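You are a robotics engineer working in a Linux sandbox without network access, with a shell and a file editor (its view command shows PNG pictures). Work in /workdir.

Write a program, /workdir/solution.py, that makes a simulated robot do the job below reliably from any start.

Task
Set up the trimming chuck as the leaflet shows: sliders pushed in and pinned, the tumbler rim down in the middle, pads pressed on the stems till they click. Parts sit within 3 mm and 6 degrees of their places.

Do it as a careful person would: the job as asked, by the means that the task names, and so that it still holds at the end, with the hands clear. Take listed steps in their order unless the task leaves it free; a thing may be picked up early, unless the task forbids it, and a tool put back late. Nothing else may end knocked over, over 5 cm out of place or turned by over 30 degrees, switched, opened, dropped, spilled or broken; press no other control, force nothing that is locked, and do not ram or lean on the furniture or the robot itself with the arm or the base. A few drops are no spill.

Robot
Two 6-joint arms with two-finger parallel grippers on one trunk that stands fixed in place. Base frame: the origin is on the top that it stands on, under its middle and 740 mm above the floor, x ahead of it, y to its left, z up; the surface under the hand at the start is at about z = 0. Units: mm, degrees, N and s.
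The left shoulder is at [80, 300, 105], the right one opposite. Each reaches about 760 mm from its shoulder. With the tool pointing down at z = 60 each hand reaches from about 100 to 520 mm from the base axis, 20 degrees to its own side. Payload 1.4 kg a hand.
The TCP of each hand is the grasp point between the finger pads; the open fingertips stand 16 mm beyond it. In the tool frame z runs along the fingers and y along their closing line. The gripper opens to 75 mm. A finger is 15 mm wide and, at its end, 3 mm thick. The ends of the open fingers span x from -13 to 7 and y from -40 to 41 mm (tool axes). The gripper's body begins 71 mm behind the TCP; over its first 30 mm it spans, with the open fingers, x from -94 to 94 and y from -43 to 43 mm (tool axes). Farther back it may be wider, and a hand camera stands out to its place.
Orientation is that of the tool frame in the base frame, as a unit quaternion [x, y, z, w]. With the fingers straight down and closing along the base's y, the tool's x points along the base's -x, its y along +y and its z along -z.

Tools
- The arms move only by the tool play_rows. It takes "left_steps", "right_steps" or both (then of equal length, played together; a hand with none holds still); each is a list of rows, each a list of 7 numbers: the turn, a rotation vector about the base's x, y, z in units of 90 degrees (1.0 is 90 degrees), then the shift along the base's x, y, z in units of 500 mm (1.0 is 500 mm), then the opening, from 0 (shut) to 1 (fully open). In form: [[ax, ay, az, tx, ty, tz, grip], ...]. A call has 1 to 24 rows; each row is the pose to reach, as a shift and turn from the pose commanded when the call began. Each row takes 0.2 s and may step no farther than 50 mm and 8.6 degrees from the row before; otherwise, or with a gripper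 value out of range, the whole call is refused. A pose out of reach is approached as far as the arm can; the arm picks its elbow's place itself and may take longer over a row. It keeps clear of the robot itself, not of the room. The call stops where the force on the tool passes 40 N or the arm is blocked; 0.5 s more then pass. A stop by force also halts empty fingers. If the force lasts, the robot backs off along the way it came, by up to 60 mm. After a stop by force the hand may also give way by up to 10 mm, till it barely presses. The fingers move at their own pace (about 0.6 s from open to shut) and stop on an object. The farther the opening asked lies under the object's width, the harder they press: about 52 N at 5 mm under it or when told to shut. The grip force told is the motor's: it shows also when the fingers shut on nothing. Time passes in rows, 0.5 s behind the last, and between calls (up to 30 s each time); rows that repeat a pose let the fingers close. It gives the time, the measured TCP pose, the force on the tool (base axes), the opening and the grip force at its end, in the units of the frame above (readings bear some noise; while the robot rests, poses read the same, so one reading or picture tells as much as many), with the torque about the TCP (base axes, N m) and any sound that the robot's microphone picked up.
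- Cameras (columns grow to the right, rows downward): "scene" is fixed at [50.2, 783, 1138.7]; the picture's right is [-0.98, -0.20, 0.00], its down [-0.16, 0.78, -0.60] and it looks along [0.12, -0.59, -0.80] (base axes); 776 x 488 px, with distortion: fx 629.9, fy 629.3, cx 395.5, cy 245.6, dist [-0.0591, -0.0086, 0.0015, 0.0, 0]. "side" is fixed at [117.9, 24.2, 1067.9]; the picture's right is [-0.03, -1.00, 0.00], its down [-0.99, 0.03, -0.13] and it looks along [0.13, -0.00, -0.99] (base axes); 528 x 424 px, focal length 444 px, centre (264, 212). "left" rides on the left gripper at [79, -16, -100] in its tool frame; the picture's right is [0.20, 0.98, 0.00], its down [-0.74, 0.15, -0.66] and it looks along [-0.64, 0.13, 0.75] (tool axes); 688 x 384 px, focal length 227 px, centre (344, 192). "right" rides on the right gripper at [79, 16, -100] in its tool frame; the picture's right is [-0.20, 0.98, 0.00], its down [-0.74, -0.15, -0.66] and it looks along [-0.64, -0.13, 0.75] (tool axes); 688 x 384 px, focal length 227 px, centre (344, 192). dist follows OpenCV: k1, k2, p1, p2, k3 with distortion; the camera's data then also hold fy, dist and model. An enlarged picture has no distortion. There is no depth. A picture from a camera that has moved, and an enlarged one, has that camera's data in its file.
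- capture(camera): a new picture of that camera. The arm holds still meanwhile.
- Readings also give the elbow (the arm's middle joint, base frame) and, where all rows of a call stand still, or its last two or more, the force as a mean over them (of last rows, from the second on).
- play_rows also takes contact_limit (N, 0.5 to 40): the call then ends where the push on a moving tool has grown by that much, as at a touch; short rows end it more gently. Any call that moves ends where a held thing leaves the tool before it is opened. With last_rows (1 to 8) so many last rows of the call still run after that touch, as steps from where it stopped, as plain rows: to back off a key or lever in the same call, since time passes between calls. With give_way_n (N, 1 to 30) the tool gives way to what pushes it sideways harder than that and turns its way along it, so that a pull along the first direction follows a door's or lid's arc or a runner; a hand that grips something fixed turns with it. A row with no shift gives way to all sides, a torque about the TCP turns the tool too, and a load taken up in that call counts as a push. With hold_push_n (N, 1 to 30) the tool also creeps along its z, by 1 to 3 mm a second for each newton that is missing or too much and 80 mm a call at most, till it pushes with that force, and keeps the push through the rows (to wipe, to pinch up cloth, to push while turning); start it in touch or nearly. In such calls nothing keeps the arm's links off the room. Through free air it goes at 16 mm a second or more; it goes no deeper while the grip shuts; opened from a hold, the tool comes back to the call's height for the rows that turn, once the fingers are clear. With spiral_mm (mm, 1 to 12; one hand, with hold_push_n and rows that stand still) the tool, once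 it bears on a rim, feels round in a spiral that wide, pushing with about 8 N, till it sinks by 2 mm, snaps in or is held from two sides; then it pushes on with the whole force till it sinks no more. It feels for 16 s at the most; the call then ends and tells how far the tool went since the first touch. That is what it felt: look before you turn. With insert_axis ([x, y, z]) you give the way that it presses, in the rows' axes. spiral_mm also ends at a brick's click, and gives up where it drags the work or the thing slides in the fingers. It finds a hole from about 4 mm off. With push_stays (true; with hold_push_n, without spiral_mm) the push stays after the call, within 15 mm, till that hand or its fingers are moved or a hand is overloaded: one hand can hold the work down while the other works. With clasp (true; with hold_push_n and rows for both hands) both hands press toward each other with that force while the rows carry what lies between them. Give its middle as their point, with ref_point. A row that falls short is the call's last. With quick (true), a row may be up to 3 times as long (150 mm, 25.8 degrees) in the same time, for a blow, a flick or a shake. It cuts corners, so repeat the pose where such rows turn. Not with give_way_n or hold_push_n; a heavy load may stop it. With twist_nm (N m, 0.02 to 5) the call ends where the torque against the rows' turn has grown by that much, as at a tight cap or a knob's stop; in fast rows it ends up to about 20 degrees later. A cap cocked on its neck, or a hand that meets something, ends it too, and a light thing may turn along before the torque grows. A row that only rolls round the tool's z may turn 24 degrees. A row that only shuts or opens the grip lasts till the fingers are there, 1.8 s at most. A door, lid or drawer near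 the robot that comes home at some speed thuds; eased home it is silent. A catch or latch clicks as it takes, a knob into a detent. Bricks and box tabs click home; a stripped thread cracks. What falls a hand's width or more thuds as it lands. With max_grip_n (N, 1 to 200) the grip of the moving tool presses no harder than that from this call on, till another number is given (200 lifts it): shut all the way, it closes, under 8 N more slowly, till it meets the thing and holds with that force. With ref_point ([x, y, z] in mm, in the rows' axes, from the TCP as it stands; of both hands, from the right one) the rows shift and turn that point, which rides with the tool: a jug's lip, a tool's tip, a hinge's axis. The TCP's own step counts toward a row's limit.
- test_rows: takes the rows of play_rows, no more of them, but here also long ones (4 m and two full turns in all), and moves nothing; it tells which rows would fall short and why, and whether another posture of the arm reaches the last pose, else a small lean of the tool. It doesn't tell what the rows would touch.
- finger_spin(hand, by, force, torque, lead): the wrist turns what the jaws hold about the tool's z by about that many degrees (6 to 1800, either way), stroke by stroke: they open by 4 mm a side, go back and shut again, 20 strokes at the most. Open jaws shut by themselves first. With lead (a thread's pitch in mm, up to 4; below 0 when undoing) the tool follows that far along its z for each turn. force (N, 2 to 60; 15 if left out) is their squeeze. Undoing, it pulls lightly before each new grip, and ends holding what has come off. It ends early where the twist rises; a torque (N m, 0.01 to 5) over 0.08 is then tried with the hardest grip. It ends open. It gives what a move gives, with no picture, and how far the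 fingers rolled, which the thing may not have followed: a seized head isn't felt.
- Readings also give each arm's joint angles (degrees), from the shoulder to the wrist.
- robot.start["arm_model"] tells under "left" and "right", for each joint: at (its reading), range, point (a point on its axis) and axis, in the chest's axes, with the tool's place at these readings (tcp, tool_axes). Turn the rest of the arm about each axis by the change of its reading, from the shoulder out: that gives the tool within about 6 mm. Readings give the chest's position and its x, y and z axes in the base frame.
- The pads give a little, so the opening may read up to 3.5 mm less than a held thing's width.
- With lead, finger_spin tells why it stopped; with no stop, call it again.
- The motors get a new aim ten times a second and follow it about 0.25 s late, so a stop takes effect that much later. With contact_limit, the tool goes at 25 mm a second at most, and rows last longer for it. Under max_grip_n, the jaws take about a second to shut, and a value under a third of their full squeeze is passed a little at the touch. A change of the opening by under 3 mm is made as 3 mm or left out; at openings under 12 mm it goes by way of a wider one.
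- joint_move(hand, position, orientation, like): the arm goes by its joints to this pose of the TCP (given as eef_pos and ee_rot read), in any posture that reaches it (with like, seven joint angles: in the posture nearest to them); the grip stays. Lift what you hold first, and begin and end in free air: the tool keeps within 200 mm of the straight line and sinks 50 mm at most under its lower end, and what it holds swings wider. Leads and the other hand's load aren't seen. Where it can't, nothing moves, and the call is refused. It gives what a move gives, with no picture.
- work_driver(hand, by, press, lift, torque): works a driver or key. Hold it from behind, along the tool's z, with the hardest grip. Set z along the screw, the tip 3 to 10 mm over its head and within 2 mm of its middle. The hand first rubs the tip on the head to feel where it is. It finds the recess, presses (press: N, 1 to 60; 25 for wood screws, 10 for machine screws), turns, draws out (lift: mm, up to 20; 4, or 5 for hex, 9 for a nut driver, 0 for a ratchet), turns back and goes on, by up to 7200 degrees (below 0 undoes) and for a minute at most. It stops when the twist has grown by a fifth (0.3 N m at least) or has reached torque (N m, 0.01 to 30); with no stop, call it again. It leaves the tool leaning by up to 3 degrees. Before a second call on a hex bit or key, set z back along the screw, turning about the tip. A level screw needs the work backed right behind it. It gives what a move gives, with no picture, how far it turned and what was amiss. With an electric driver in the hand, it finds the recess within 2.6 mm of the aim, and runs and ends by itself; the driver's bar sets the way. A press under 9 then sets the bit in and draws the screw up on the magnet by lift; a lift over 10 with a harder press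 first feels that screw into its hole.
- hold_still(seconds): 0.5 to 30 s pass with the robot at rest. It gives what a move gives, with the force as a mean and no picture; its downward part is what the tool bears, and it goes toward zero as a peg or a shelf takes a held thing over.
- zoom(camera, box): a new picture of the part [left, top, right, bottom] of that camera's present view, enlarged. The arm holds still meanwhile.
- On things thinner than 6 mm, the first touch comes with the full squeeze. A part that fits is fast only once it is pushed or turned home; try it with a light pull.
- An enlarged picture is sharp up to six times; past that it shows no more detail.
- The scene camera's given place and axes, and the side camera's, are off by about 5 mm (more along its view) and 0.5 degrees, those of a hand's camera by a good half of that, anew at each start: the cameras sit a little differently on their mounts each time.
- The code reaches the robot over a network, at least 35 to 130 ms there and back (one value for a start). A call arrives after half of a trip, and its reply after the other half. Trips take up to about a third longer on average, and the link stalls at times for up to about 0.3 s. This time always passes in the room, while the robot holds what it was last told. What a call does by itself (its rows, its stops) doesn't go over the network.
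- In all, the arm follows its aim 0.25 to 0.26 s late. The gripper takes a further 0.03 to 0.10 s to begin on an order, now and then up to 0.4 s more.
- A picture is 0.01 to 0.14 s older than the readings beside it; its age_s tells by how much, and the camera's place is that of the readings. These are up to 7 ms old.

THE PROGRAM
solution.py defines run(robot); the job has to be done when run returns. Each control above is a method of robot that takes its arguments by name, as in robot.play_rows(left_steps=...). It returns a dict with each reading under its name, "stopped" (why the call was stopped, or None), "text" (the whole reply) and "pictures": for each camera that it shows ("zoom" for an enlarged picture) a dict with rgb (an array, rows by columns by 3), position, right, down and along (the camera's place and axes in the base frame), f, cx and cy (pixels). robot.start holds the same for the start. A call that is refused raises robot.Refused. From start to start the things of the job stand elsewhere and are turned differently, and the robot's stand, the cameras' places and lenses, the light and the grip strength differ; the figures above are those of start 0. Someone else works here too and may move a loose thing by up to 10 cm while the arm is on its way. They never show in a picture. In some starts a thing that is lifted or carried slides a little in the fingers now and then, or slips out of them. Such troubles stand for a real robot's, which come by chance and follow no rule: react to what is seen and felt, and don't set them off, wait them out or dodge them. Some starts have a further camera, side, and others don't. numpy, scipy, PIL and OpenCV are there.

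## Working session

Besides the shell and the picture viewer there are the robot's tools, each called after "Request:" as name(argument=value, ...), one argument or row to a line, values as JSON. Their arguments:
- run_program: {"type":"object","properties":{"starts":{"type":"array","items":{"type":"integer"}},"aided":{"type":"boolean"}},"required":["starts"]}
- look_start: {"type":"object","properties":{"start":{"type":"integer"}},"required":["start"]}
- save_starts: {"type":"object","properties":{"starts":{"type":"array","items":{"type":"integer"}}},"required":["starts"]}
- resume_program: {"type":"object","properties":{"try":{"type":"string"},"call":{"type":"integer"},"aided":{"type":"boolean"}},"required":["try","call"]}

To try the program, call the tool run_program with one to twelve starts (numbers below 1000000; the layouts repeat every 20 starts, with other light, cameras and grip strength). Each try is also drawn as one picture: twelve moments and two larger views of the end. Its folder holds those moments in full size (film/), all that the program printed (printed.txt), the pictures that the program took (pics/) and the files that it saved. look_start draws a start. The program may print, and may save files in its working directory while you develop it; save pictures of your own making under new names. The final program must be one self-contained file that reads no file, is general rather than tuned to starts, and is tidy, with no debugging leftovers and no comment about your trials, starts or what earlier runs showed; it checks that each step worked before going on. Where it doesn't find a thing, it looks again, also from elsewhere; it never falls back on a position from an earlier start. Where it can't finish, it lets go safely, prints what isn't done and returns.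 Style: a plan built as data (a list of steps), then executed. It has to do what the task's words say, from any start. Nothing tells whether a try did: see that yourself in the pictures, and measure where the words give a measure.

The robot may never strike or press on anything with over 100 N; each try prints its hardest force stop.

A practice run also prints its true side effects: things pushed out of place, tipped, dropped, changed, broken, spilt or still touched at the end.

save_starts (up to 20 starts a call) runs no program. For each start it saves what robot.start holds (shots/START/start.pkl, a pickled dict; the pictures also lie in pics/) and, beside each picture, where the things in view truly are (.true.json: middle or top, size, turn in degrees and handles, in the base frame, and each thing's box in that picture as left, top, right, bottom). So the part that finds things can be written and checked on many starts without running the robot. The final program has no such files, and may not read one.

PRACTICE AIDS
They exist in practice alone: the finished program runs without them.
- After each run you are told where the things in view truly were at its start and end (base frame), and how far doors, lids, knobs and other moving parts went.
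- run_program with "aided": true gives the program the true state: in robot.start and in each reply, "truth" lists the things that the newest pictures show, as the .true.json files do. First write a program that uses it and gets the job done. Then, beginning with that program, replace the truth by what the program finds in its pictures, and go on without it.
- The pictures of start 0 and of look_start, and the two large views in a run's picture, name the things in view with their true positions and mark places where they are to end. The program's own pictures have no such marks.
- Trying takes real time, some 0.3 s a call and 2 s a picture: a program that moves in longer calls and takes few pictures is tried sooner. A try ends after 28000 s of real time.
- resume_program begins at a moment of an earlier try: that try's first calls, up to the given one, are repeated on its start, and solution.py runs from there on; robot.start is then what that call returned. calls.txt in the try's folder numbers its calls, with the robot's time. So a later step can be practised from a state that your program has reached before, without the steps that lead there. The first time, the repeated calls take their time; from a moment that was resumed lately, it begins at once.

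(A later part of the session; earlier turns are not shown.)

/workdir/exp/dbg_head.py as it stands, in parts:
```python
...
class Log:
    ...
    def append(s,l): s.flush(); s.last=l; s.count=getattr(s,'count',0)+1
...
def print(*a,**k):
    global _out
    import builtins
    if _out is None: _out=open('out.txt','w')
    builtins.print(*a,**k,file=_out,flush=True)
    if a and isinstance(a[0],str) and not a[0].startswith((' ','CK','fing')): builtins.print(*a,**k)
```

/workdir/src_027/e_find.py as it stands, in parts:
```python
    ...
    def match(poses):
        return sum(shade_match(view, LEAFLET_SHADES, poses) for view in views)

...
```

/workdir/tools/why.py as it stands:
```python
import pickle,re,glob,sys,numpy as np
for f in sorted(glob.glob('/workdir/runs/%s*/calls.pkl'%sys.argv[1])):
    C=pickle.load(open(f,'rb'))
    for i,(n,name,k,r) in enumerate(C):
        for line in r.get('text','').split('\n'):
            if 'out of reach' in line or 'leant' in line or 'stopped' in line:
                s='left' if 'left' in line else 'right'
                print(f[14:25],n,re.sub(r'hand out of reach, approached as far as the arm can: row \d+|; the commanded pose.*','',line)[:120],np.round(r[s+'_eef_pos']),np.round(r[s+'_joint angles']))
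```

```bash
cd /workdir && cat src/f_arm.py src/i_plan.py
```

```text
# ---------------------------------------------------------------- moving an arm

PARKED = {"left": np.radians([30, -22, 20, -24, 0, 0]), "right": np.radians([-30, -22, 20, -24, 0, 0])}
OUT_OF_REACH = "out of reach"


class Setback(Exception):
    """A move that didn't go as meant; the step that made it may be tried again."""


def joint_friction(q):
    """How far each joint usually trails its command while it turns."""
    return np.radians([0.3, 0.05, 0.1, 0.45, 0.42, 0.42] + [0, 0.8, 0.6, 0.3, 0, 0] * abs(gravity_levers(q)))


class Arm:
    """One arm: q is what its joints read, meant is where they should be, and aim is their command.

    The joints are soft and stick, so each is commanded past its goal by what it is known to trail."""

    STIFFNESS = np.array([80, 80, 80, 10, 10, 10.0])
    ROCKING = 1.4 * np.array([1, 1, -1, 1, -1, -1])

    def __init__(self, robot, side):
        self.robot, self.side = robot, side
        self.calibration = Calibration(side)
        self.trim = HERE
        self.cast = np.zeros(2)
        self.grip = FULL_OPENING
        self.load = None
        self.mishaps, self.caution = [], 0.0
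        self.sag, self.sense = np.zeros(6), np.zeros(6)
        self.read(robot.start)
        self.aim = self.meant = self.q

    def read(self, reply):
        told = pose(Rotation.from_quat(reply[self.side + "_ee_rot"]).as_matrix(), reply[self.side + "_eef_pos"])
        q = joints_for(self.side, told)
        self.q = q if np.isfinite(q).all() else self.q
        self.opening = reply[self.side + "_opening"]
        if self.load and any(sound in str(reply.get("heard")) for sound in ("click", "snap")):
            self.load.clicked = True
        self.reply = reply

    def tool(self, q=None):
        return self.trim @ self.calibration.links(self.q if q is None else q)[2]

    def camera(self):
        return self.tool() @ self.calibration.mount

    def width(self):
        """The true gap between the fingers."""
        return self.load.width if self.load and not self.load.askew else self.opening

    def still_holds(self):
        return self.opening > self.load.width / 2

    def is_parked(self):
        return abs(self.q - PARKED[self.side]).max() < 0.1

    def joints(self, tool, margin=1.5):
        """The readings for a tool pose, or None where the arm can't take it."""
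        q = self.calibration.joints(inverse(self.trim) @ tool)
        return q if slack(self.side, q) > margin else None

    def line(self, goal, step, whole=True):
        """Readings along a straight move of the tool: the whole of it, or as much as the arm reaches."""
        start = self.tool(self.meant)
        distance, degrees = apart(start, goal)
        count = int(max(distance / step, degrees / 4)) + 1
        path = (self.joints(between(start, goal, (k + 1) / count), 0) for k in range(count))
        path = list(itertools.takewhile(lambda q: q is not None, path))
        if whole and len(path) < count:
            raise Setback(f"the {self.side} arm can't reach")
        return path

    def rebase(self, rise=0.0):
        """Commands the arm to where it stands, so that its command is known again."""
        aim = self.q - np.radians([0, rise, 0, 0, 0, 0])
        told = tool_at(self.side, aim)
        try:
            self.read(self.robot.joint_move(hand=self.side, position=told[:3, 3].tolist(),
                                            orientation=Rotation.from_matrix(told[:3, :3]).as_quat().tolist()))
        except self.robot.Refused:
            print(f"The {self.side} arm goes on from its last command.")
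        self.aim = self.meant = aim

    def rows_between(self, start, end):
        for count in itertools.count(int(abs(end - start).max() / 0.12) + 1):
            rows = np.linspace(start, end, count + 1)
            tools = [tool_at(self.side, row) for row in rows]
            if (np.array([apart(a, b) for a, b in zip(tools, tools[1:])]) < (40, 7)).all():
                return list(rows[1:])

    def send(self, rows, options):
        """Plays some rows of joint angles; gives why they were cut short, or None."""
        start = tool_at(self.side, self.aim)
        steps = [[*turn_vector(p @ inverse(start)) / (math.pi / 2), *(p[:3, 3] - start[:3, 3]) / 500,
                  self.grip / FULL_OPENING] for p in (tool_at(self.side, row) for row in rows)]
        self.read(self.robot.play_rows(**{self.side + "_steps": np.array(steps).tolist()}, **options))
        self.aim = rows[-1]
        self.caution += 4 * ("would meet" in self.reply["text"])
        return self.reply["stopped"] or (OUT_OF_REACH if OUT_OF_REACH in self.reply["text"] else None)

    def play(self, aims, may_fall_short=False, **options):
        """Commands the joints through these angles. Where they prove out of reach, it goes back the way it came."""
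        rows = [self.aim]
        for aim in np.clip(np.reshape(aims, (-1, 6)), *JOINT_RANGE[self.side].T):
            rows += self.rows_between(rows[-1], aim)
        for first in range(1, len(rows), 24):
            reason = self.send(rows[first:first + 24], options)
            if reason:
                self.rebase()
                if may_fall_short and ("blocked" in reason or reason == OUT_OF_REACH):
                    return
                if reason == OUT_OF_REACH:
                    self.mishaps.append(self.tool(rows[-1]))
                    reached = abs(rows[:first + 24] - self.q).sum(1).argmin()
                    self.play(rows[max(reached - 1, 0)::-1], True)
                    self.meant = self.aim
                raise Setback(f"the {self.side} arm was stopped: {reason}")

    def follow(self, path, rest=1, lead=0.0):
        """Moves along joint angles, and waits some rows at their end."""
        aims = []
        for q in path:
            moving = abs(q - self.meant) > math.radians(0.08)
            self.sense = np.where(moving, np.sign(q - self.meant), self.sense)
            self.meant = np.where(moving, q, self.meant)
            aims.append(q + self.sag + joint_friction(q) * self.sense + lead)
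        self.play(aims + aims[-1:] * rest)

    def glide(self, goal, step=10, rest=1):
        self.follow(self.line(goal, step), rest)

    def back_off(self, shift, step=7, rest=1):
        self.follow(self.line(shifted(self.tool(), shift), step, whole=False), rest)

    def approach(self, goal, point, trust):
        """Comes down on a goal with a slight turn about a point, and gives by how much it misses that point.

        All joints slide all the way, so they always end on the same side of their play and friction.
        The miss is made up for from now on, by the share that trust gives."""
        end = self.line(goal, math.inf)[-1]
        axes = self.calibration.links(end)[1]
        twists = [np.radians([pitch, 1.2, roll]) @ axes[3:] for pitch in (0, 1.2, -1.2) for roll in (1.2, -1.2)]
        starts = [q for q in (self.joints(moved(goal, np.r_[twist, 8 * Z], point), 0) for twist in twists) if q is not None]
        start = max(starts, key=lambda q: min(0.016, *abs(end - q) * [1.8, 1, 1, 1, 1, 1]), default=end)
        self.follow([start, start, *np.linspace(start, end, 8)[1:]])
        self.sag = self.sag + trust * np.clip(end - self.q, -0.012, 0.012)
        print('     approach',carry(self.tool() @ inverse(goal), point) - point,np.degrees(end-start))  #DBG
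        return carry(self.tool() @ inverse(goal), point) - point

    def settle(self, goal, point, tolerance):
        """Comes down on a goal again and again till a point that rides with the tool is near enough."""
        for attempt in range(5):
            miss = self.approach(goal, point, 0.45 if attempt < 2 else 0.3)
            if math.hypot(miss[0], miss[1]) < tolerance * (1 + attempt / 5) and abs(miss[2]) < tolerance + 1.5:
                return
        if np.linalg.norm(miss) > 4.5:
            raise Setback(f"the {self.side} arm doesn't get where it should")

    def lead_for(self, force, point):
        """How far to command each joint past its place so that the tool pushes at a point with a force."""
        points, axes, _ = self.calibration.links(self.q)
        return np.cross(axes, point - points) @ force / 1000 / self.STIFFNESS

    def short_of(self, goal, along):
        return (goal[:3, 3] - self.tool()[:3, 3]) @ unit(along)

    def press(self, goal, point, push, bearing=0.0):
        """Pushes at a point in the tool frame with a force, rocking a little, and keeps to the force's line through a goal."""
        self.meant = self.line(shifted(goal, -self.short_of(goal, push) * unit(push)), math.inf)[-1]
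        self.sense = np.zeros(6)
        steady = self.meant + self.sag + self.lead_for(push + bearing, carry(self.tool(), point))
        rise = np.linspace(self.aim, steady, int(abs(steady - self.aim).max() / 0.02) + 2)[1:]
        self.play([*rise, *(steady + sign * self.ROCKING * joint_friction(self.q) for sign in (1, -1, 1, -1, 0.5, 0))], True)
        print('     press %.1f N short %.1f'%(np.linalg.norm(push),self.short_of(goal,push)),self.tool()[:3,3]-goal[:3,3],self.reply[self.side+'_ft_force'],self.reply.get('heard'))  #DBG
        return self.short_of(goal, push)

    def relax(self):
        """Takes the push off the tool where it stands."""
        self.meant, self.sense = self.q, np.zeros(6)
        self.play(list(np.linspace(self.aim, self.q, int(abs(self.aim - self.q).max() / 0.03) + 2)[1:]))

    def set_grip(self, opening, **options):
        self.grip = float(np.clip(opening, 0, FULL_OPENING))
        self.play([self.aim] * 3, **options)


# ---------------------------------------------------------------- choosing a grasp

STANDOFF, LIFT, APPROACH_GAP, RELEASE_GAP = 48.0, 30.0, 15.0, 9.0
PLATE_SPOTS = [[(-76, 0)]]
BOARD_SPOTS = [[(-95, 150), (-95, 215), (-25, 185), (45, 185), (-95, 275)],
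               [(-95, -150), (-95, -215), (-25, -250), (45, -250), (-95, -275)]]


def drawn_back(tool, mm):
    return shifted(tool, -mm * tool[:3, 2])


def motion(kind, at, goal):
    """The motion that takes a part from one pose to another, with no needless turn of a round part about its axis."""
    if not kind.round:
        return goal @ inverse(at)
    rotation = onto(at[:3, 2], goal[:3, 2])
    return pose(rotation, goal[:3, 3] - rotation @ at[:3, 3])


def strain(arm, tools, opening):
    """How awkward each of these poses is for an arm; endless where it can't take it or the hand would meet the ground."""
    q = arm.calibration.joints(tools)
    spare = slack(arm.side, q)
    able = (spare > 3) & (tools[:, 2, 2] < -0.3)
    corners = hand_shape(round(opening)).corners @ tools[able, :3, :3].transpose(0, 2, 1) + tools[able, None, :3, 3]
    able[able] = (corners[..., 2] > ground_under(corners) + 1).all(1)
    cost = 5 / np.maximum(spare, 1) + 3 * (1 + tools[:, 2, 2]) + abs(q[:, 4:]) @ (1 / 2, 1 / 3) + 4 * np.maximum(0, -q[:, 2] - 0.6)
    for mishap in arm.mishaps:
        alike = (tools[:, :3, :3] * mishap[:3, :3]).sum((1, 2)) > 2.8
        cost += np.exp(-np.linalg.norm(tools[:, :3, 3] - mishap[:3, 3], axis=1) / 40) * (1.5 + 2.5 * alike)
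    return np.where(able, cost, math.inf)


def tightness(arm, tools, width, gap, obstacles, leeway=0.0):
    """How cramped the hand is at worst: open by a gap in each pose, and shut in the first; endless where it doesn't fit."""
    room = 6.0
    for tool, opening in [(tool, width + gap) for tool in tools] + [(tools[0], width)]:
        q = arm.calibration.joints(tool)
        room = obstacles.hand_room(arm, q, opening, enough=room) if slack(arm.side, q) > 2 - leeway else -math.inf
        if room < -leeway:
            return math.inf
    return 5 / (max(room, 0) + 1)


class Choice:
    """Tool poses to choose from, each with what it costs; their room is checked only when it matters."""

    def __init__(self, costs, check):
        self.costs, self.check = costs, check
        self.bound = costs.min(initial=math.inf)

    def best(self):
        """The least cost, and the number of the pose that has it."""
        best = (math.inf, -1)
        for k in np.argsort(self.costs)[:60]:
            if self.costs[k] + 1 < best[0]:
                best = min(best, (self.costs[k] + self.check(k), k))
        return best


class Goal:
    """Where a part is to be put: it comes down on the landing, is then moved to at, and rests as settled once let go."""

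    def __init__(self, at, rise, depth=0.0, seat=None, landing=None, settled=None, cost=0.0):
        self.at, self.rise, self.depth, self.seat, self.cost = at, rise, depth, seat, cost
        self.landing = at if landing is None else landing
        self.settled = at if settled is None else settled

    def way(self):
        """Some shifts from the goal that lie on the way to it."""
        slide = (self.landing - self.at)[:3, 3]
        return [0 * Z, slide + self.rise * Z, slide + self.rise / 2 * Z] + [slide, slide / 2] * bool(slide.any())


def seat_goal(kind, seat):
    at = kind.seats[seat]
    return Goal(at, kind.rise, kind.depth, seat, shifted(at, kind.slide * at[:3, 0]))


def resting(kind, rotation, spot):
    """The pose in which a part, turned so, touches the ground with its middle over a spot."""
    place = np.r_[spot, 0] - rotation @ kind.shape.middle
    place[2] = ground_under(np.array(spot)) - (kind.shape.corners @ rotation[2]).min()
    return pose(rotation, place)


def rough_holds(part):
    """Holds from all sides that fit a part as it lies, whether or not it is any use so."""
    kind, holds = part.kind, []
    points = carry(part.at, kind.skin)
    reach = (kind.shape.corners - kind.shape.middle).max(0) * (Z if kind.round else X)
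    for share, heading, lean, across in itertools.product((0, -0.5, 0.5), range(0, 360, 15), (0, 20, -20, 35), (2, -2, 5.5)):
        tool = hand_pose(carry(part.at, kind.shape.middle + share * reach), heading, lean) @ pose(None, (-across, 0, -12.5))
        local = carry(inverse(tool), points)
        held = local[(local[:, 2] < FINGERTIP) & (local[:, 0] < 7) & (local[:, 0] > local[:, 2] - 20)]
        if len(held) and local[:, 2].min() > -55:
            left, right = (held[held[:, 1] * s > (held[:, 1] * s).max() - 0.7].mean(0) for s in (1, -1))
            width, skew = left[1] - right[1], angle(left - right, Y)
            if 4 < width < FULL_OPENING - 12 and skew < 40:
                tool = inverse(part.at) @ shifted(tool, tool[:3, 1] * (left + right)[1] / 2)
                holds.append(Hold(tool, width, skew / 6 + abs(across - 2) / 2 + 2 * abs(share) + abs(lean) / 20, askew=True))
    return holds


class Grasp:
    def __init__(self, cost, arm, part, hold, tool, goal):
        self.cost, self.arm, self.part, self.hold, self.tool, self.goal = cost, arm, part, hold, tool, goal


class Planner:
    """Finds ways to move one part among the others, by the holds of its kind or else roughly."""

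    def __init__(self, cell, part, roughly=False):
        self.arms, self.part, self.kind = cell.arms, part, part.kind
        self.holds, self.spins = (rough_holds(part), HERE[None]) if roughly else (part.kind.holds, part.kind.spins)
        self.obstacles = cell.obstacles(part)
        self.others = [other for other in cell.parts if other is not part]

    def free(self, goals):
        """The goals that no loose part blocks."""
        def blocks(other, goal):
            if other.seat is not None or np.linalg.norm(other.middle() - goal.at[:3, 3]) > 160:
                return False
            points = np.vstack([carry(goal.at, self.kind.skin) + shift for shift in goal.way()])
            return other.kind.shape.gap(carry(inverse(other.at), points)).min() < 1.5

        return [goal for goal in goals if not any(blocks(other, goal) for other in self.others)]

    def ways_to_take(self, arm, hold, at):
        tools = at @ self.spins @ hold.tool

        def check(k):
            way = [drawn_back(tools[k], mm) for mm in (0, 12, 28, STANDOFF)] + [shifted(tools[k], LIFT * Z)]
            return tightness(arm, way, hold.width, APPROACH_GAP, self.obstacles)

        return tools, Choice(strain(arm, tools, hold.width + APPROACH_GAP), check)

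    def ways_to_put(self, arm, hold, goals):
        tools = (np.reshape([goal.at for goal in goals], (-1, 1, 4, 4)) @ (self.spins @ hold.tool)).reshape(-1, 4, 4)
        goals = np.repeat(goals, len(self.spins))

        def check(k):
            way = [shifted(tools[k], shift) for shift in goals[k].way()] + [drawn_back(tools[k], mm) for mm in (15, 35)]
            return tightness(arm, way, hold.width, RELEASE_GAP, self.obstacles, 1.2 * bool(self.part.holder))

        costs = [math.inf if hold.askew and goal.depth else goal.cost for goal in goals]
        return tools, goals, Choice(costs + strain(arm, tools, hold.width + RELEASE_GAP), check)

    def puts(self, goals):
        """For each arm and hold that may serve, the ways to put the part at one of these goals."""
        goals = self.free(goals)
        puts = [(arm, hold, *self.ways_to_put(arm, hold, goals)[1:]) for arm in self.arms for hold in self.holds]
        return [put for put in puts if put[-1].bound < math.inf]

    def grasp(self, at, puts):
        """The handiest way to take the part from a pose so that the same hold serves to put it down, or None."""
        options = [(arm, hold, goals, put, *self.ways_to_take(arm, hold, at)) for arm, hold, goals, put in puts]
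        bounds = [hold.cost + put.bound + take.bound for _, hold, _, put, _, take in options]
        least, best = math.inf, None
        for k in np.argsort(bounds):
            arm, hold, goals, put, tools, take = options[k]
            if bounds[k] + 2 < least and take.best[0] < math.inf and hold.cost + take.best[0] + put.best[0] < least:
                least = hold.cost + take.best[0] + put.best[0]
                best = Grasp(least, arm, self.part, hold, tools[take.best[1]], goals[put.best[1]])
        return best

    def straight_to(self, goals):
        return self.grasp(self.part.at, self.puts(goals))

    def is_cornered(self):
        return self.straight_to(self.stopovers(PLATE_SPOTS + BOARD_SPOTS)) is None

    def by_stopovers(self, goals):
        """A grasp that takes the part to a place from which it gets to one of the goals in one move, or in two; or None."""
        puts = self.puts(goals)
        for _ in range(2):
            stopovers, onward = self.stopovers(PLATE_SPOTS + BOARD_SPOTS), {}
            for goal in stopovers:
                key = (goal.settled[:3, 2 * self.kind.round:].round(2) + 0).tobytes()
                if key not in onward:
                    onward[key] = self.grasp(goal.settled, puts)
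                goal.cost += onward[key].cost / 2 if onward[key] else math.inf
            puts = self.puts([goal for goal in stopovers if goal.cost < math.inf])
            grasp = self.grasp(self.part.at, puts)
            if grasp:
                return grasp
        return None

    def stopovers(self, areas, rests=None):
        """Places to put the part for a while: its rack, and the freest spot of each area, the nearer to upright the better."""
        kind = self.kind
        middles = np.array([other.middle()[:2] for other in self.others] + [(1000, 0)])
        goals = [Goal(at, LIFT, 14.0) for at in kind.racked]
        for spots in areas:
            spot = max(spots, key=lambda spot: min(np.linalg.norm(middles - spot, axis=1).min(), 110))
            for rest in rests or [rest for rest in kind.rests[::1 if kind.round else 2] if rest[2, 2] > -0.3]:
                rights_itself = rest[2, 2] > 0.7 and not kind.racked
                settled = resting(kind, onto(rest[:, 2], Z) @ rest if rights_itself else rest, spot)
                if rests or rights_itself or abs(rest[2, 2]) < 0.2:
                    goals.append(Goal(resting(kind, rest, spot), LIFT, settled=settled, cost=angle(rest[:, 2], Z) / 20))
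        return goals

    def level_places(self):
        """Free places for the part, tipped just as it is now."""
        return self.stopovers(BOARD_SPOTS + PLATE_SPOTS, [about(Z, yaw) @ self.part.place()[:3, :3] for yaw in range(0, 360, 30)])


def assign(planners, goals):
    """The handiest grasp out of the best way to share some parts out among these goals, or None."""
    grasps = {(planner, goal): planner.straight_to([goal]) for planner in planners for goal in goals}
    count = min(len(planners), len(goals))
    sharings = [[grasps[pair] for pair in zip(some, order)] for some in itertools.combinations(planners, count)
                for order in itertools.permutations(goals, count)]
    best = min(sharings, key=lambda sharing: sum(grasp.cost if grasp else 25 for grasp in sharing))
    return min(filter(None, best), key=lambda grasp: grasp.cost, default=None)
```

Request:
run_program(
  starts=[101,102,103,104,105,106],
)

```text
start 101: the program ran to its end; ended at 651 s after 422 calls; force stops 0; side effects: none; picture: runs/031_start101/film.png
truly, at the start (base frame, mm): jaw slider middle [488.0, 234.0, 26.0], turned -165.0 degrees; locking pin middle [445.0, 315.0, 30.0], turned -90.0 degrees; jaw stem middle [445.0, -125.0, 42.0], turned -90.0 degrees; jaw slider middle [360.0, 225.0, 26.0], turned 0.0 degrees; locking pin middle [390.0, 315.0, 30.0], turned -90.0 degrees; jaw stem middle [395.0, -125.0, 42.0], turned -90.0 degrees; jaw slider middle [244.0, 226.0, 26.0], turned 11.0 degrees; locking pin middle [335.0, 315.0, 30.0], turned -90.0 degrees; jaw stem middle [345.0, -125.0, 42.0], turned -90.0 degrees; upturned tumbler middle [175.0, -100.0, 43.0], turned 138.0 degrees; jaw pad middle [478.0, -255.0, 22.0], turned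 -180.0 degrees; jaw pad middle [315.0, -259.0, 22.0], turned -73.0 degrees; jaw pad middle [314.0, -205.0, 22.0], turned 90.0 degrees; chuck plate middle [355.0, 50.0, 28.0], turned -90.0 degrees; chuck board middle [355.0, 50.0, 14.0], turned -90.0 degrees; chuck leaflet middle [637.0, 82.0, 133.0], turned -91.0 degrees
truly, at the end (base frame, mm): jaw slider middle [326.0, 101.0, 50.0], turned 120.0 degrees; locking pin middle [318.0, 114.0, 46.0], turned -153.0 degrees; jaw stem middle [396.0, 50.0, 74.0], turned -75.0 degrees; jaw slider middle [414.0, 50.0, 50.0], turned 0.0 degrees; locking pin middle [429.0, 50.0, 46.0], turned -96.0 degrees; jaw stem middle [335.0, 85.0, 74.0], turned -59.0 degrees; jaw slider middle [325.0, -1.0, 50.0], turned -120.0 degrees; locking pin middle [318.0, -14.0, 46.0], turned 156.0 degrees; jaw stem middle [334.0, 15.0, 74.0], turned -75.0 degrees; upturned tumbler middle [355.0, 51.0, 71.0], turned 154.0 degrees; jaw pad middle [396.0, 50.0, 102.0], turned -162.0 degrees; jaw pad middle [334.0, 15.0, 102.0], turned -19.0 degrees; jaw pad middle [335.0, 85.0, 102.0], turned 106.0 degrees; orange t-shirt middle [364.0, 632.0, 32.0], its own corners (two of the hem, then the upper outer ends) [[359.0, 711.0, 1.0], [369.0, 639.0, 1.0], [266.0, 582.0, 1.0], [441.0, 687.0, 1.0]], the middle of its top edge [342.0, 548.0, 5.0], 21% lying open; chuck plate middle [355.0, 50.0, 28.0], turned -90.0 degrees; chuck board middle [355.0, 50.0, 14.0], turned -90.0 degrees
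The chuck is set up.

start 102: the program ran to its end; ended at 598 s after 419 calls; force stops 0; side effects: none; picture: runs/031_start102/film.png
truly, at the start (base frame, mm): jaw slider middle [448.0, 225.0, 26.0], turned 0.0 degrees; locking pin middle [488.0, 301.0, 29.0], turned -27.0 degrees; jaw stem middle [445.0, -125.0, 42.0], turned -90.0 degrees; jaw slider middle [360.0, 225.0, 26.0], turned 0.0 degrees; locking pin middle [390.0, 315.0, 30.0], turned -90.0 degrees; jaw stem middle [395.0, -125.0, 42.0], turned -90.0 degrees; jaw slider middle [272.0, 225.0, 26.0], turned 0.0 degrees; locking pin middle [335.0, 315.0, 30.0], turned -90.0 degrees; jaw stem middle [345.0, -125.0, 42.0], turned -90.0 degrees; upturned tumbler middle [260.0, -140.0, 55.0], turned -90.0 degrees; jaw pad middle [406.0, -192.0, 22.0], turned -161.0 degrees; jaw pad middle [341.0, -272.0, 16.0], turned 88.0 degrees; jaw pad middle [314.0, -205.0, 22.0], turned 90.0 degrees; chuck plate middle [355.0, 50.0, 28.0], turned -90.0 degrees; chuck board middle [355.0, 50.0, 14.0], turned -90.0 degrees; chuck leaflet middle [626.0, 85.0, 133.0], turned -86.0 degrees
truly, at the end (base frame, mm): jaw slider middle [414.0, 50.0, 50.0], turned 0.0 degrees; locking pin middle [318.0, 114.0, 46.0], turned -79.0 degrees; jaw stem middle [396.0, 50.0, 74.0], turned -75.0 degrees; jaw slider middle [325.0, -1.0, 50.0], turned -120.0 degrees; locking pin middle [429.0, 50.0, 46.0], turned -104.0 degrees; jaw stem middle [334.0, 14.0, 74.0], turned -75.0 degrees; jaw slider middle [325.0, 101.0, 50.0], turned 120.0 degrees; locking pin middle [318.0, -15.0, 46.0], turned 151.0 degrees; jaw stem middle [335.0, 85.0, 74.0], turned -59.0 degrees; upturned tumbler middle [355.0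, 49.0, 71.0], turned -58.0 degrees; jaw pad middle [334.0, 14.0, 102.0], turned -88.0 degrees; jaw pad middle [396.0, 50.0, 102.0], turned -173.0 degrees; jaw pad middle [335.0, 85.0, 102.0], turned 125.0 degrees; chuck plate middle [355.0, 50.0, 28.0], turned -90.0 degrees; chuck board middle [355.0, 50.0, 14.0], turned -90.0 degrees
The chuck is set up.

start 103: the program ran to its end; ended at 676 s after 443 calls; force stops 0; side effects: none; picture: runs/031_start103/film.png
truly, at the start (base frame, mm): jaw slider middle [448.0, 325.0, 26.0], turned 0.0 degrees; locking pin middle [445.0, 415.0, 30.0], turned -90.0 degrees; jaw stem middle [445.0, -25.0, 42.0], turned -90.0 degrees; jaw slider middle [360.0, 325.0, 26.0], turned 0.0 degrees; locking pin middle [390.0, 415.0, 30.0], turned -90.0 degrees; jaw stem middle [395.0, -25.0, 42.0], turned -90.0 degrees; jaw slider middle [185.0, 0.0, 14.0], turned -91.0 degrees; locking pin middle [335.0, 415.0, 30.0], turned -90.0 degrees; jaw stem middle [345.0, -25.0, 42.0], turned -90.0 degrees; upturned tumbler middle [260.0, -40.0, 55.0], turned -90.0 degrees; jaw pad middle [516.0, -110.0, 17.0], turned -95.0 degrees; jaw pad middle [421.0, -180.0, 17.0], turned -178.0 degrees; jaw pad middle [314.0, -105.0, 22.0], turned 90.0 degrees; chuck plate middle [355.0, 150.0, 28.0], turned -90.0 degrees; chuck board middle [355.0, 150.0, 14.0], turned -90.0 degrees; chuck leaflet middle [625.0, 180.0, 133.0], turned -90.0 degrees
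truly, at the end (base frame, mm): jaw slider middle [326.0, 99.0, 50.0], turned -120.0 degrees; locking pin middle [319.0, 86.0, 46.0], turned 130.0 degrees; jaw stem middle [335.0, 115.0, 74.0], turned -75.0 degrees; jaw slider middle [414.0, 150.0, 50.0], turned 0.0 degrees; locking pin middle [429.0, 150.0, 46.0], turned -114.0 degrees; jaw stem middle [335.0, 185.0, 74.0], turned -59.0 degrees; jaw slider middle [325.0, 201.0, 50.0], turned 120.0 degrees; locking pin middle [318.0, 214.0, 46.0], turned -11.0 degrees; jaw stem middle [397.0, 150.0, 74.0], turned -59.0 degrees; upturned tumbler middle [355.0, 150.0, 71.0], turned -29.0 degrees; jaw pad middle [335.0, 185.0, 102.0], turned -42.0 degrees; jaw pad middle [335.0, 115.0, 102.0], turned -42.0 degrees; jaw pad middle [396.0, 150.0, 102.0], turned 37.0 degrees; chuck plate middle [355.0, 150.0, 28.0], turned -90.0 degrees; chuck board middle [355.0, 150.0, 14.0], turned -90.0 degrees; orange t-shirt middle [364.0, 732.0, 32.0], its own corners (two of the hem, then the upper outer ends) [[359.0, 811.0, 1.0], [369.0, 739.0, 1.0], [266.0, 682.0, 1.0], [441.0, 787.0, 1.0]], the middle of its top edge [342.0, 648.0, 5.0], 21% lying open
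The chuck is set up.

start 104: the program ran to its end; ended at 631 s after 427 calls; force stops 0; side effects: none; picture: runs/031_start104/film.png
truly, at the start (base frame, mm): jaw slider middle [453.0, 232.0, 26.0], turned 111.0 degrees; locking pin middle [445.0, 315.0, 30.0], turned -90.0 degrees; jaw stem middle [445.0, -125.0, 42.0], turned -90.0 degrees; jaw slider middle [368.0, 262.0, 26.0], turned 76.0 degrees; locking pin middle [390.0, 315.0, 30.0], turned -90.0 degrees; jaw stem middle [395.0, -125.0, 42.0], turned -90.0 degrees; jaw slider middle [219.0, 242.0, 26.0], turned 126.0 degrees; locking pin middle [335.0, 315.0, 30.0], turned -90.0 degrees; jaw stem middle [345.0, -125.0, 42.0], turned -90.0 degrees; upturned tumbler middle [182.0, -137.0, 43.0], turned 89.0 degrees; jaw pad middle [450.0, -205.0, 22.0], turned 90.0 degrees; jaw pad middle [493.0, -271.0, 17.0], turned -155.0 degrees; jaw pad middle [310.0, -236.0, 22.0], turned 14.0 degrees; chuck plate middle [355.0, 50.0, 28.0], turned -90.0 degrees; chuck leaflet middle [638.0, 164.0, 133.0], turned -91.0 degrees; chuck board middle [355.0, 50.0, 14.0], turned -90.0 degrees
truly, at the end (base frame, mm): jaw slider middle [325.0, -1.0, 50.0], turned -120.0 degrees; locking pin middle [318.0, 114.0, 46.0], turned -151.0 degrees; jaw stem middle [395.0, 50.0, 74.0], turned -75.0 degrees; jaw slider middle [414.0, 50.0, 50.0], turned 0.0 degrees; locking pin middle [429.0, 50.0, 46.0], turned -90.0 degrees; jaw stem middle [334.0, 85.0, 74.0], turned -59.0 degrees; jaw slider middle [325.0, 101.0, 50.0], turned 120.0 degrees; locking pin middle [318.0, -14.0, 46.0], turned 150.0 degrees; jaw stem middle [334.0, 15.0, 74.0], turned -76.0 degrees; upturned tumbler middle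 [355.0, 49.0, 71.0], turned 104.0 degrees; jaw pad middle [334.0, 85.0, 102.0], turned 169.0 degrees; jaw pad middle [395.0, 50.0, 102.0], turned -55.0 degrees; jaw pad middle [334.0, 15.0, 102.0], turned 56.0 degrees; orange t-shirt middle [364.0, 632.0, 32.0], its own corners (two of the hem, then the upper outer ends) [[359.0, 711.0, 1.0], [369.0, 639.0, 1.0], [266.0, 582.0, 1.0], [441.0, 687.0, 1.0]], the middle of its top edge [342.0, 548.0, 5.0], 21% lying open; chuck plate middle [355.0, 50.0, 28.0], turned -90.0 degrees; chuck board middle [355.0, 50.0, 14.0], turned -90.0 degrees
The chuck is set up.

start 105: the program ran to its end; ended at 655 s after 427 calls; force stops 0; side effects: none; picture: runs/031_start105/film.png
truly, at the start (base frame, mm): jaw slider middle [441.0, 249.0, 26.0], turned -9.0 degrees; locking pin middle [395.0, 315.0, 30.0], turned -90.0 degrees; jaw stem middle [395.0, -125.0, 42.0], turned -90.0 degrees; jaw slider middle [313.0, 245.0, 26.0], turned 156.0 degrees; locking pin middle [340.0, 315.0, 30.0], turned -90.0 degrees; jaw stem middle [345.0, -125.0, 42.0], turned -90.0 degrees; jaw slider middle [135.0, 238.0, 19.0], turned -129.0 degrees; locking pin middle [285.0, 315.0, 30.0], turned -90.0 degrees; jaw stem middle [295.0, -125.0, 42.0], turned -90.0 degrees; upturned tumbler middle [210.0, -140.0, 55.0], turned -90.0 degrees; jaw pad middle [454.0, -250.0, 17.0], turned 136.0 degrees; jaw pad middle [344.0, -204.0, 22.0], turned 4.0 degrees; jaw pad middle [264.0, -205.0, 22.0], turned 90.0 degrees; chuck plate middle [305.0, 50.0, 28.0], turned -90.0 degrees; chuck board middle [305.0, 50.0, 14.0], turned -90.0 degrees; chuck leaflet middle [585.0, 36.0, 133.0], turned -89.0 degrees
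truly, at the end (base frame, mm): jaw slider middle [364.0, 50.0, 50.0], turned 0.0 degrees; locking pin middle [268.0, -14.0, 46.0], turned 149.0 degrees; jaw stem middle [346.0, 50.0, 74.0], turned -78.0 degrees; jaw slider middle [276.0, 102.0, 50.0], turned 120.0 degrees; locking pin middle [268.0, 115.0, 46.0], turned -148.0 degrees; jaw stem middle [285.0, 86.0, 74.0], turned -63.0 degrees; jaw slider middle [275.0, -1.0, 50.0], turned -120.0 degrees; locking pin middle [379.0, 50.0, 46.0], turned -104.0 degrees; jaw stem middle [284.0, 15.0, 74.0], turned -61.0 degrees; upturned tumbler middle [305.0, 51.0, 71.0], turned -75.0 degrees; jaw pad middle [346.0, 50.0, 102.0], turned 148.0 degrees; jaw pad middle [284.0, 15.0, 102.0], turned 52.0 degrees; jaw pad middle [285.0, 86.0, 102.0], turned -179.0 degrees; orange t-shirt middle [314.0, 632.0, 32.0], its own corners (two of the hem, then the upper outer ends) [[309.0, 711.0, 1.0], [319.0, 639.0, 1.0], [216.0, 582.0, 1.0], [391.0, 687.0, 1.0]], the middle of its top edge [292.0, 548.0, 5.0], 21% lying open; chuck plate middle [305.0, 50.0, 28.0], turned -90.0 degrees; chuck board middle [305.0, 50.0, 14.0], turned -90.0 degrees
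The chuck is set up.

start 106: the program ran to its end; ended at 711 s after 451 calls; force stops 0; side effects: none; picture: runs/031_start106/film.png
truly, at the start (base frame, mm): jaw slider middle [454.0, 239.0, 26.0], turned -27.0 degrees; locking pin middle [445.0, 315.0, 30.0], turned -90.0 degrees; jaw stem middle [445.0, -125.0, 42.0], turned -90.0 degrees; jaw slider middle [342.0, 224.0, 26.0], turned 115.0 degrees; locking pin middle [390.0, 315.0, 30.0], turned -90.0 degrees; jaw stem middle [395.0, -125.0, 42.0], turned -90.0 degrees; jaw slider middle [181.0, 213.0, 14.0], turned 177.0 degrees; locking pin middle [335.0, 315.0, 30.0], turned -90.0 degrees; jaw stem middle [345.0, -125.0, 42.0], turned -90.0 degrees; upturned tumbler middle [237.0, -114.0, 55.0], turned 5.0 degrees; jaw pad middle [506.0, -244.0, 17.0], turned -80.0 degrees; jaw pad middle [445.0, -269.0, 17.0], turned 132.0 degrees; jaw pad middle [196.0, -194.0, 17.0], turned 91.0 degrees; chuck plate middle [355.0, 50.0, 28.0], turned -90.0 degrees; chuck board middle [355.0, 50.0, 14.0], turned -90.0 degrees; chuck leaflet middle [618.0, 74.0, 133.0], turned -89.0 degrees
truly, at the end (base frame, mm): jaw slider middle [414.0, 50.0, 50.0], turned 0.0 degrees; locking pin middle [318.0, 114.0, 46.0], turned -151.0 degrees; jaw slider middle [326.0, 101.0, 50.0], turned 119.0 degrees; locking pin middle [429.0, 50.0, 46.0], turned -105.0 degrees; jaw stem middle [334.0, 86.0, 74.0], turned -59.0 degrees; jaw slider middle [325.0, -1.0, 50.0], turned -120.0 degrees; locking pin middle [318.0, -14.0, 46.0], turned 150.0 degrees; jaw stem middle [334.0, 15.0, 74.0], turned -75.0 degrees; upturned tumbler middle [354.0, 51.0, 71.0], turned 17.0 degrees; jaw pad middle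 [396.0, 50.0, 102.0], turned -79.0 degrees; jaw pad middle [334.0, 15.0, 102.0], turned -115.0 degrees; jaw pad middle [334.0, 86.0, 102.0], turned 155.0 degrees; orange t-shirt middle [364.0, 632.0, 32.0], its own corners (two of the hem, then the upper outer ends) [[359.0, 711.0, 1.0], [369.0, 639.0, 1.0], [266.0, 582.0, 1.0], [441.0, 687.0, 1.0]], the middle of its top edge [342.0, 548.0, 5.0], 21% lying open; chuck plate middle [355.0, 50.0, 28.0], turned -90.0 degrees; chuck board middle [355.0, 50.0, 14.0], turned -90.0 degrees
Trouble with 'press pad 3 on till it clicks': the left arm was stopped: out of reach
Trouble with 'press pad 3 on till it clicks': the left arm was stopped: out of reach
The chuck is set up.
```

```bash
cd /workdir; ls runs/031_start106 | grep -v ck_; cat > tools/slides.py <<'E'
import re,glob,sys
import numpy as np
for f in sorted(glob.glob('runs/%s_*/out.txt'%sys.argv[1])):
    last='';big=[]
    for l in open(f):
        if l.startswith(' take'): last=l.split()[1]; first=True
        m=re.match(r'\s+regard (\S+) (\d+) \[(.*?)\] \[(.*?)\]',l)
        if m:
            d=np.array(m[3].split(),float); r=np.array(m[4].split(),float)
            if np.linalg.norm(d)>(3.0 if first else 2.5) or np.linalg.norm(r)>(6 if first else 4) or float(m[1])<0.45: big.append((last,first,m[1],d.round(1).tolist(),r.round(0).tolist()))
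            first=False
        if 'gone' in l or 'Trouble' in l or 'slipped' in l: big.append(l.strip()[:90])
    print(f[5:-8],big)
E
python3 tools/slides.py 031; python3 tools/why.py 031; grep -n -B12 -A6 "Trouble" runs/031_start106/out.txt | cut -c1-160
```

```text
calls.pkl
calls.txt
film
film.png
log.pkl
out.txt
pics
printed.txt
solution.py
031_start101 [('slider', False, '0.71', [2.4, 0.1, -3.0], [0.0, -3.0, 0.0])]
031_start102 [('tumbler', False, '0.87', [2.0, 0.2, 6.4], [0.0, -1.0, -0.0]), 'gone pad [ -70.63 -261.62   21.66]']
031_start103 [('pad', True, '0.85', [1.0, 0.8, 3.4], [-0.0, -3.0, 0.0])]
031_start104 []
031_start105 []
031_start106 ["Trouble with 'press pad 3 on till it clicks': the left arm was stopped: out of reach", "Trouble with 'press pad 3 on till it clicks': the left arm was stopped: out of reach"]
031_start10 379 stopped in row 12 (right hand): the arm was blocked [331. 111. 115.] [ 56.  14.   0. 105.   9.  87.  -1.]
031_start10 399 left  (row 3: the arm would meet the robot's body; short by 4.0 mm and 0.0 degrees) [ 188. -174.   36.] [ 81.  35.   0.  81.  46. 123.  87.]
031_start10 409 left  (row 7: the arm would meet the robot's body; short by 6.0 mm and 0.0 degrees) [ 198. -179.   32.] [ 79.  52.   0.  50.  73. 120.  84.]
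250-     slid [-0.13 -0.23  2.69]
251-     press 5.0 N short -0.1 [-0.78 -1.36 -0.14] [1.2, 2.2, 4.7] None
252-     press 14.0 N short -2.9 [-1.75 -1.04 -2.89] [-1.8, -2.5, 11.3] None
253-     press 20.0 N short -5.0 [ 0.14 -0.34 -5.04] [-0.4, 1.4, 19.1] snap
254-   regard 0.98 43 [-0.12 -0.05  0.08] [ 0.04 -0.07 -0.03] trim [-0.65  1.    0.63]
255-   id pin new [25. 46. 37.] tilt 71 merit 0.16 views 1
256-   held at [-0.13 -0.42  0.07]
257-   study pad [ 40.72  -0.3  101.72] tilt 0 merit 0.94 first 0.94 seat 0 True [-0.26 -0.28  0.02] 0.1
258-CK 392 look 83 t=613 cpu=67 MB 235
259- take pad [-158.97 -243.02   16.88] left to 1 cost 12.3 lean 55
260-   id pad known [-159. -243.   17.] tilt 90 merit 0.78 views 3
261-   study pad [-159.02 -243.27   16.99] tilt 90 merit 0.78 first 0.92 
262:Trouble with 'press pad 3 on till it clicks': the left arm was stopped: out of reach
263- take pad [-159.02 -243.27   16.99] left to 1 cost 17.8 lean 60
264-   id pad known [-159. -243.   17.] tilt 90 merit 0.86 views 3
265-   study pad [-158.94 -243.37   16.91] tilt 90 merit 0.86 first 0.93 
266:Trouble with 'press pad 3 on till it clicks': the left arm was stopped: out of reach
267- take pad [-158.94 -243.37   16.91] left to 1 cost 23.4 lean 60
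268-   id pad known [-159. -243.   17.] tilt 90 merit 0.88 views 3
269-   study pad [-158.88 -243.26   16.8 ] tilt 90 merit 0.88 first 0.92 
270-   id pad known [-159. -243.   17.] tilt 90 merit 0.73 views 3
271-   study pad [-158.89 -243.31   16.82] tilt 90 merit 0.73 first 0.90 
272-     approach [-1.    0.97  3.16] [ 0.42 -0.74  3.24 -3.94 -1.32 -1.68]
```

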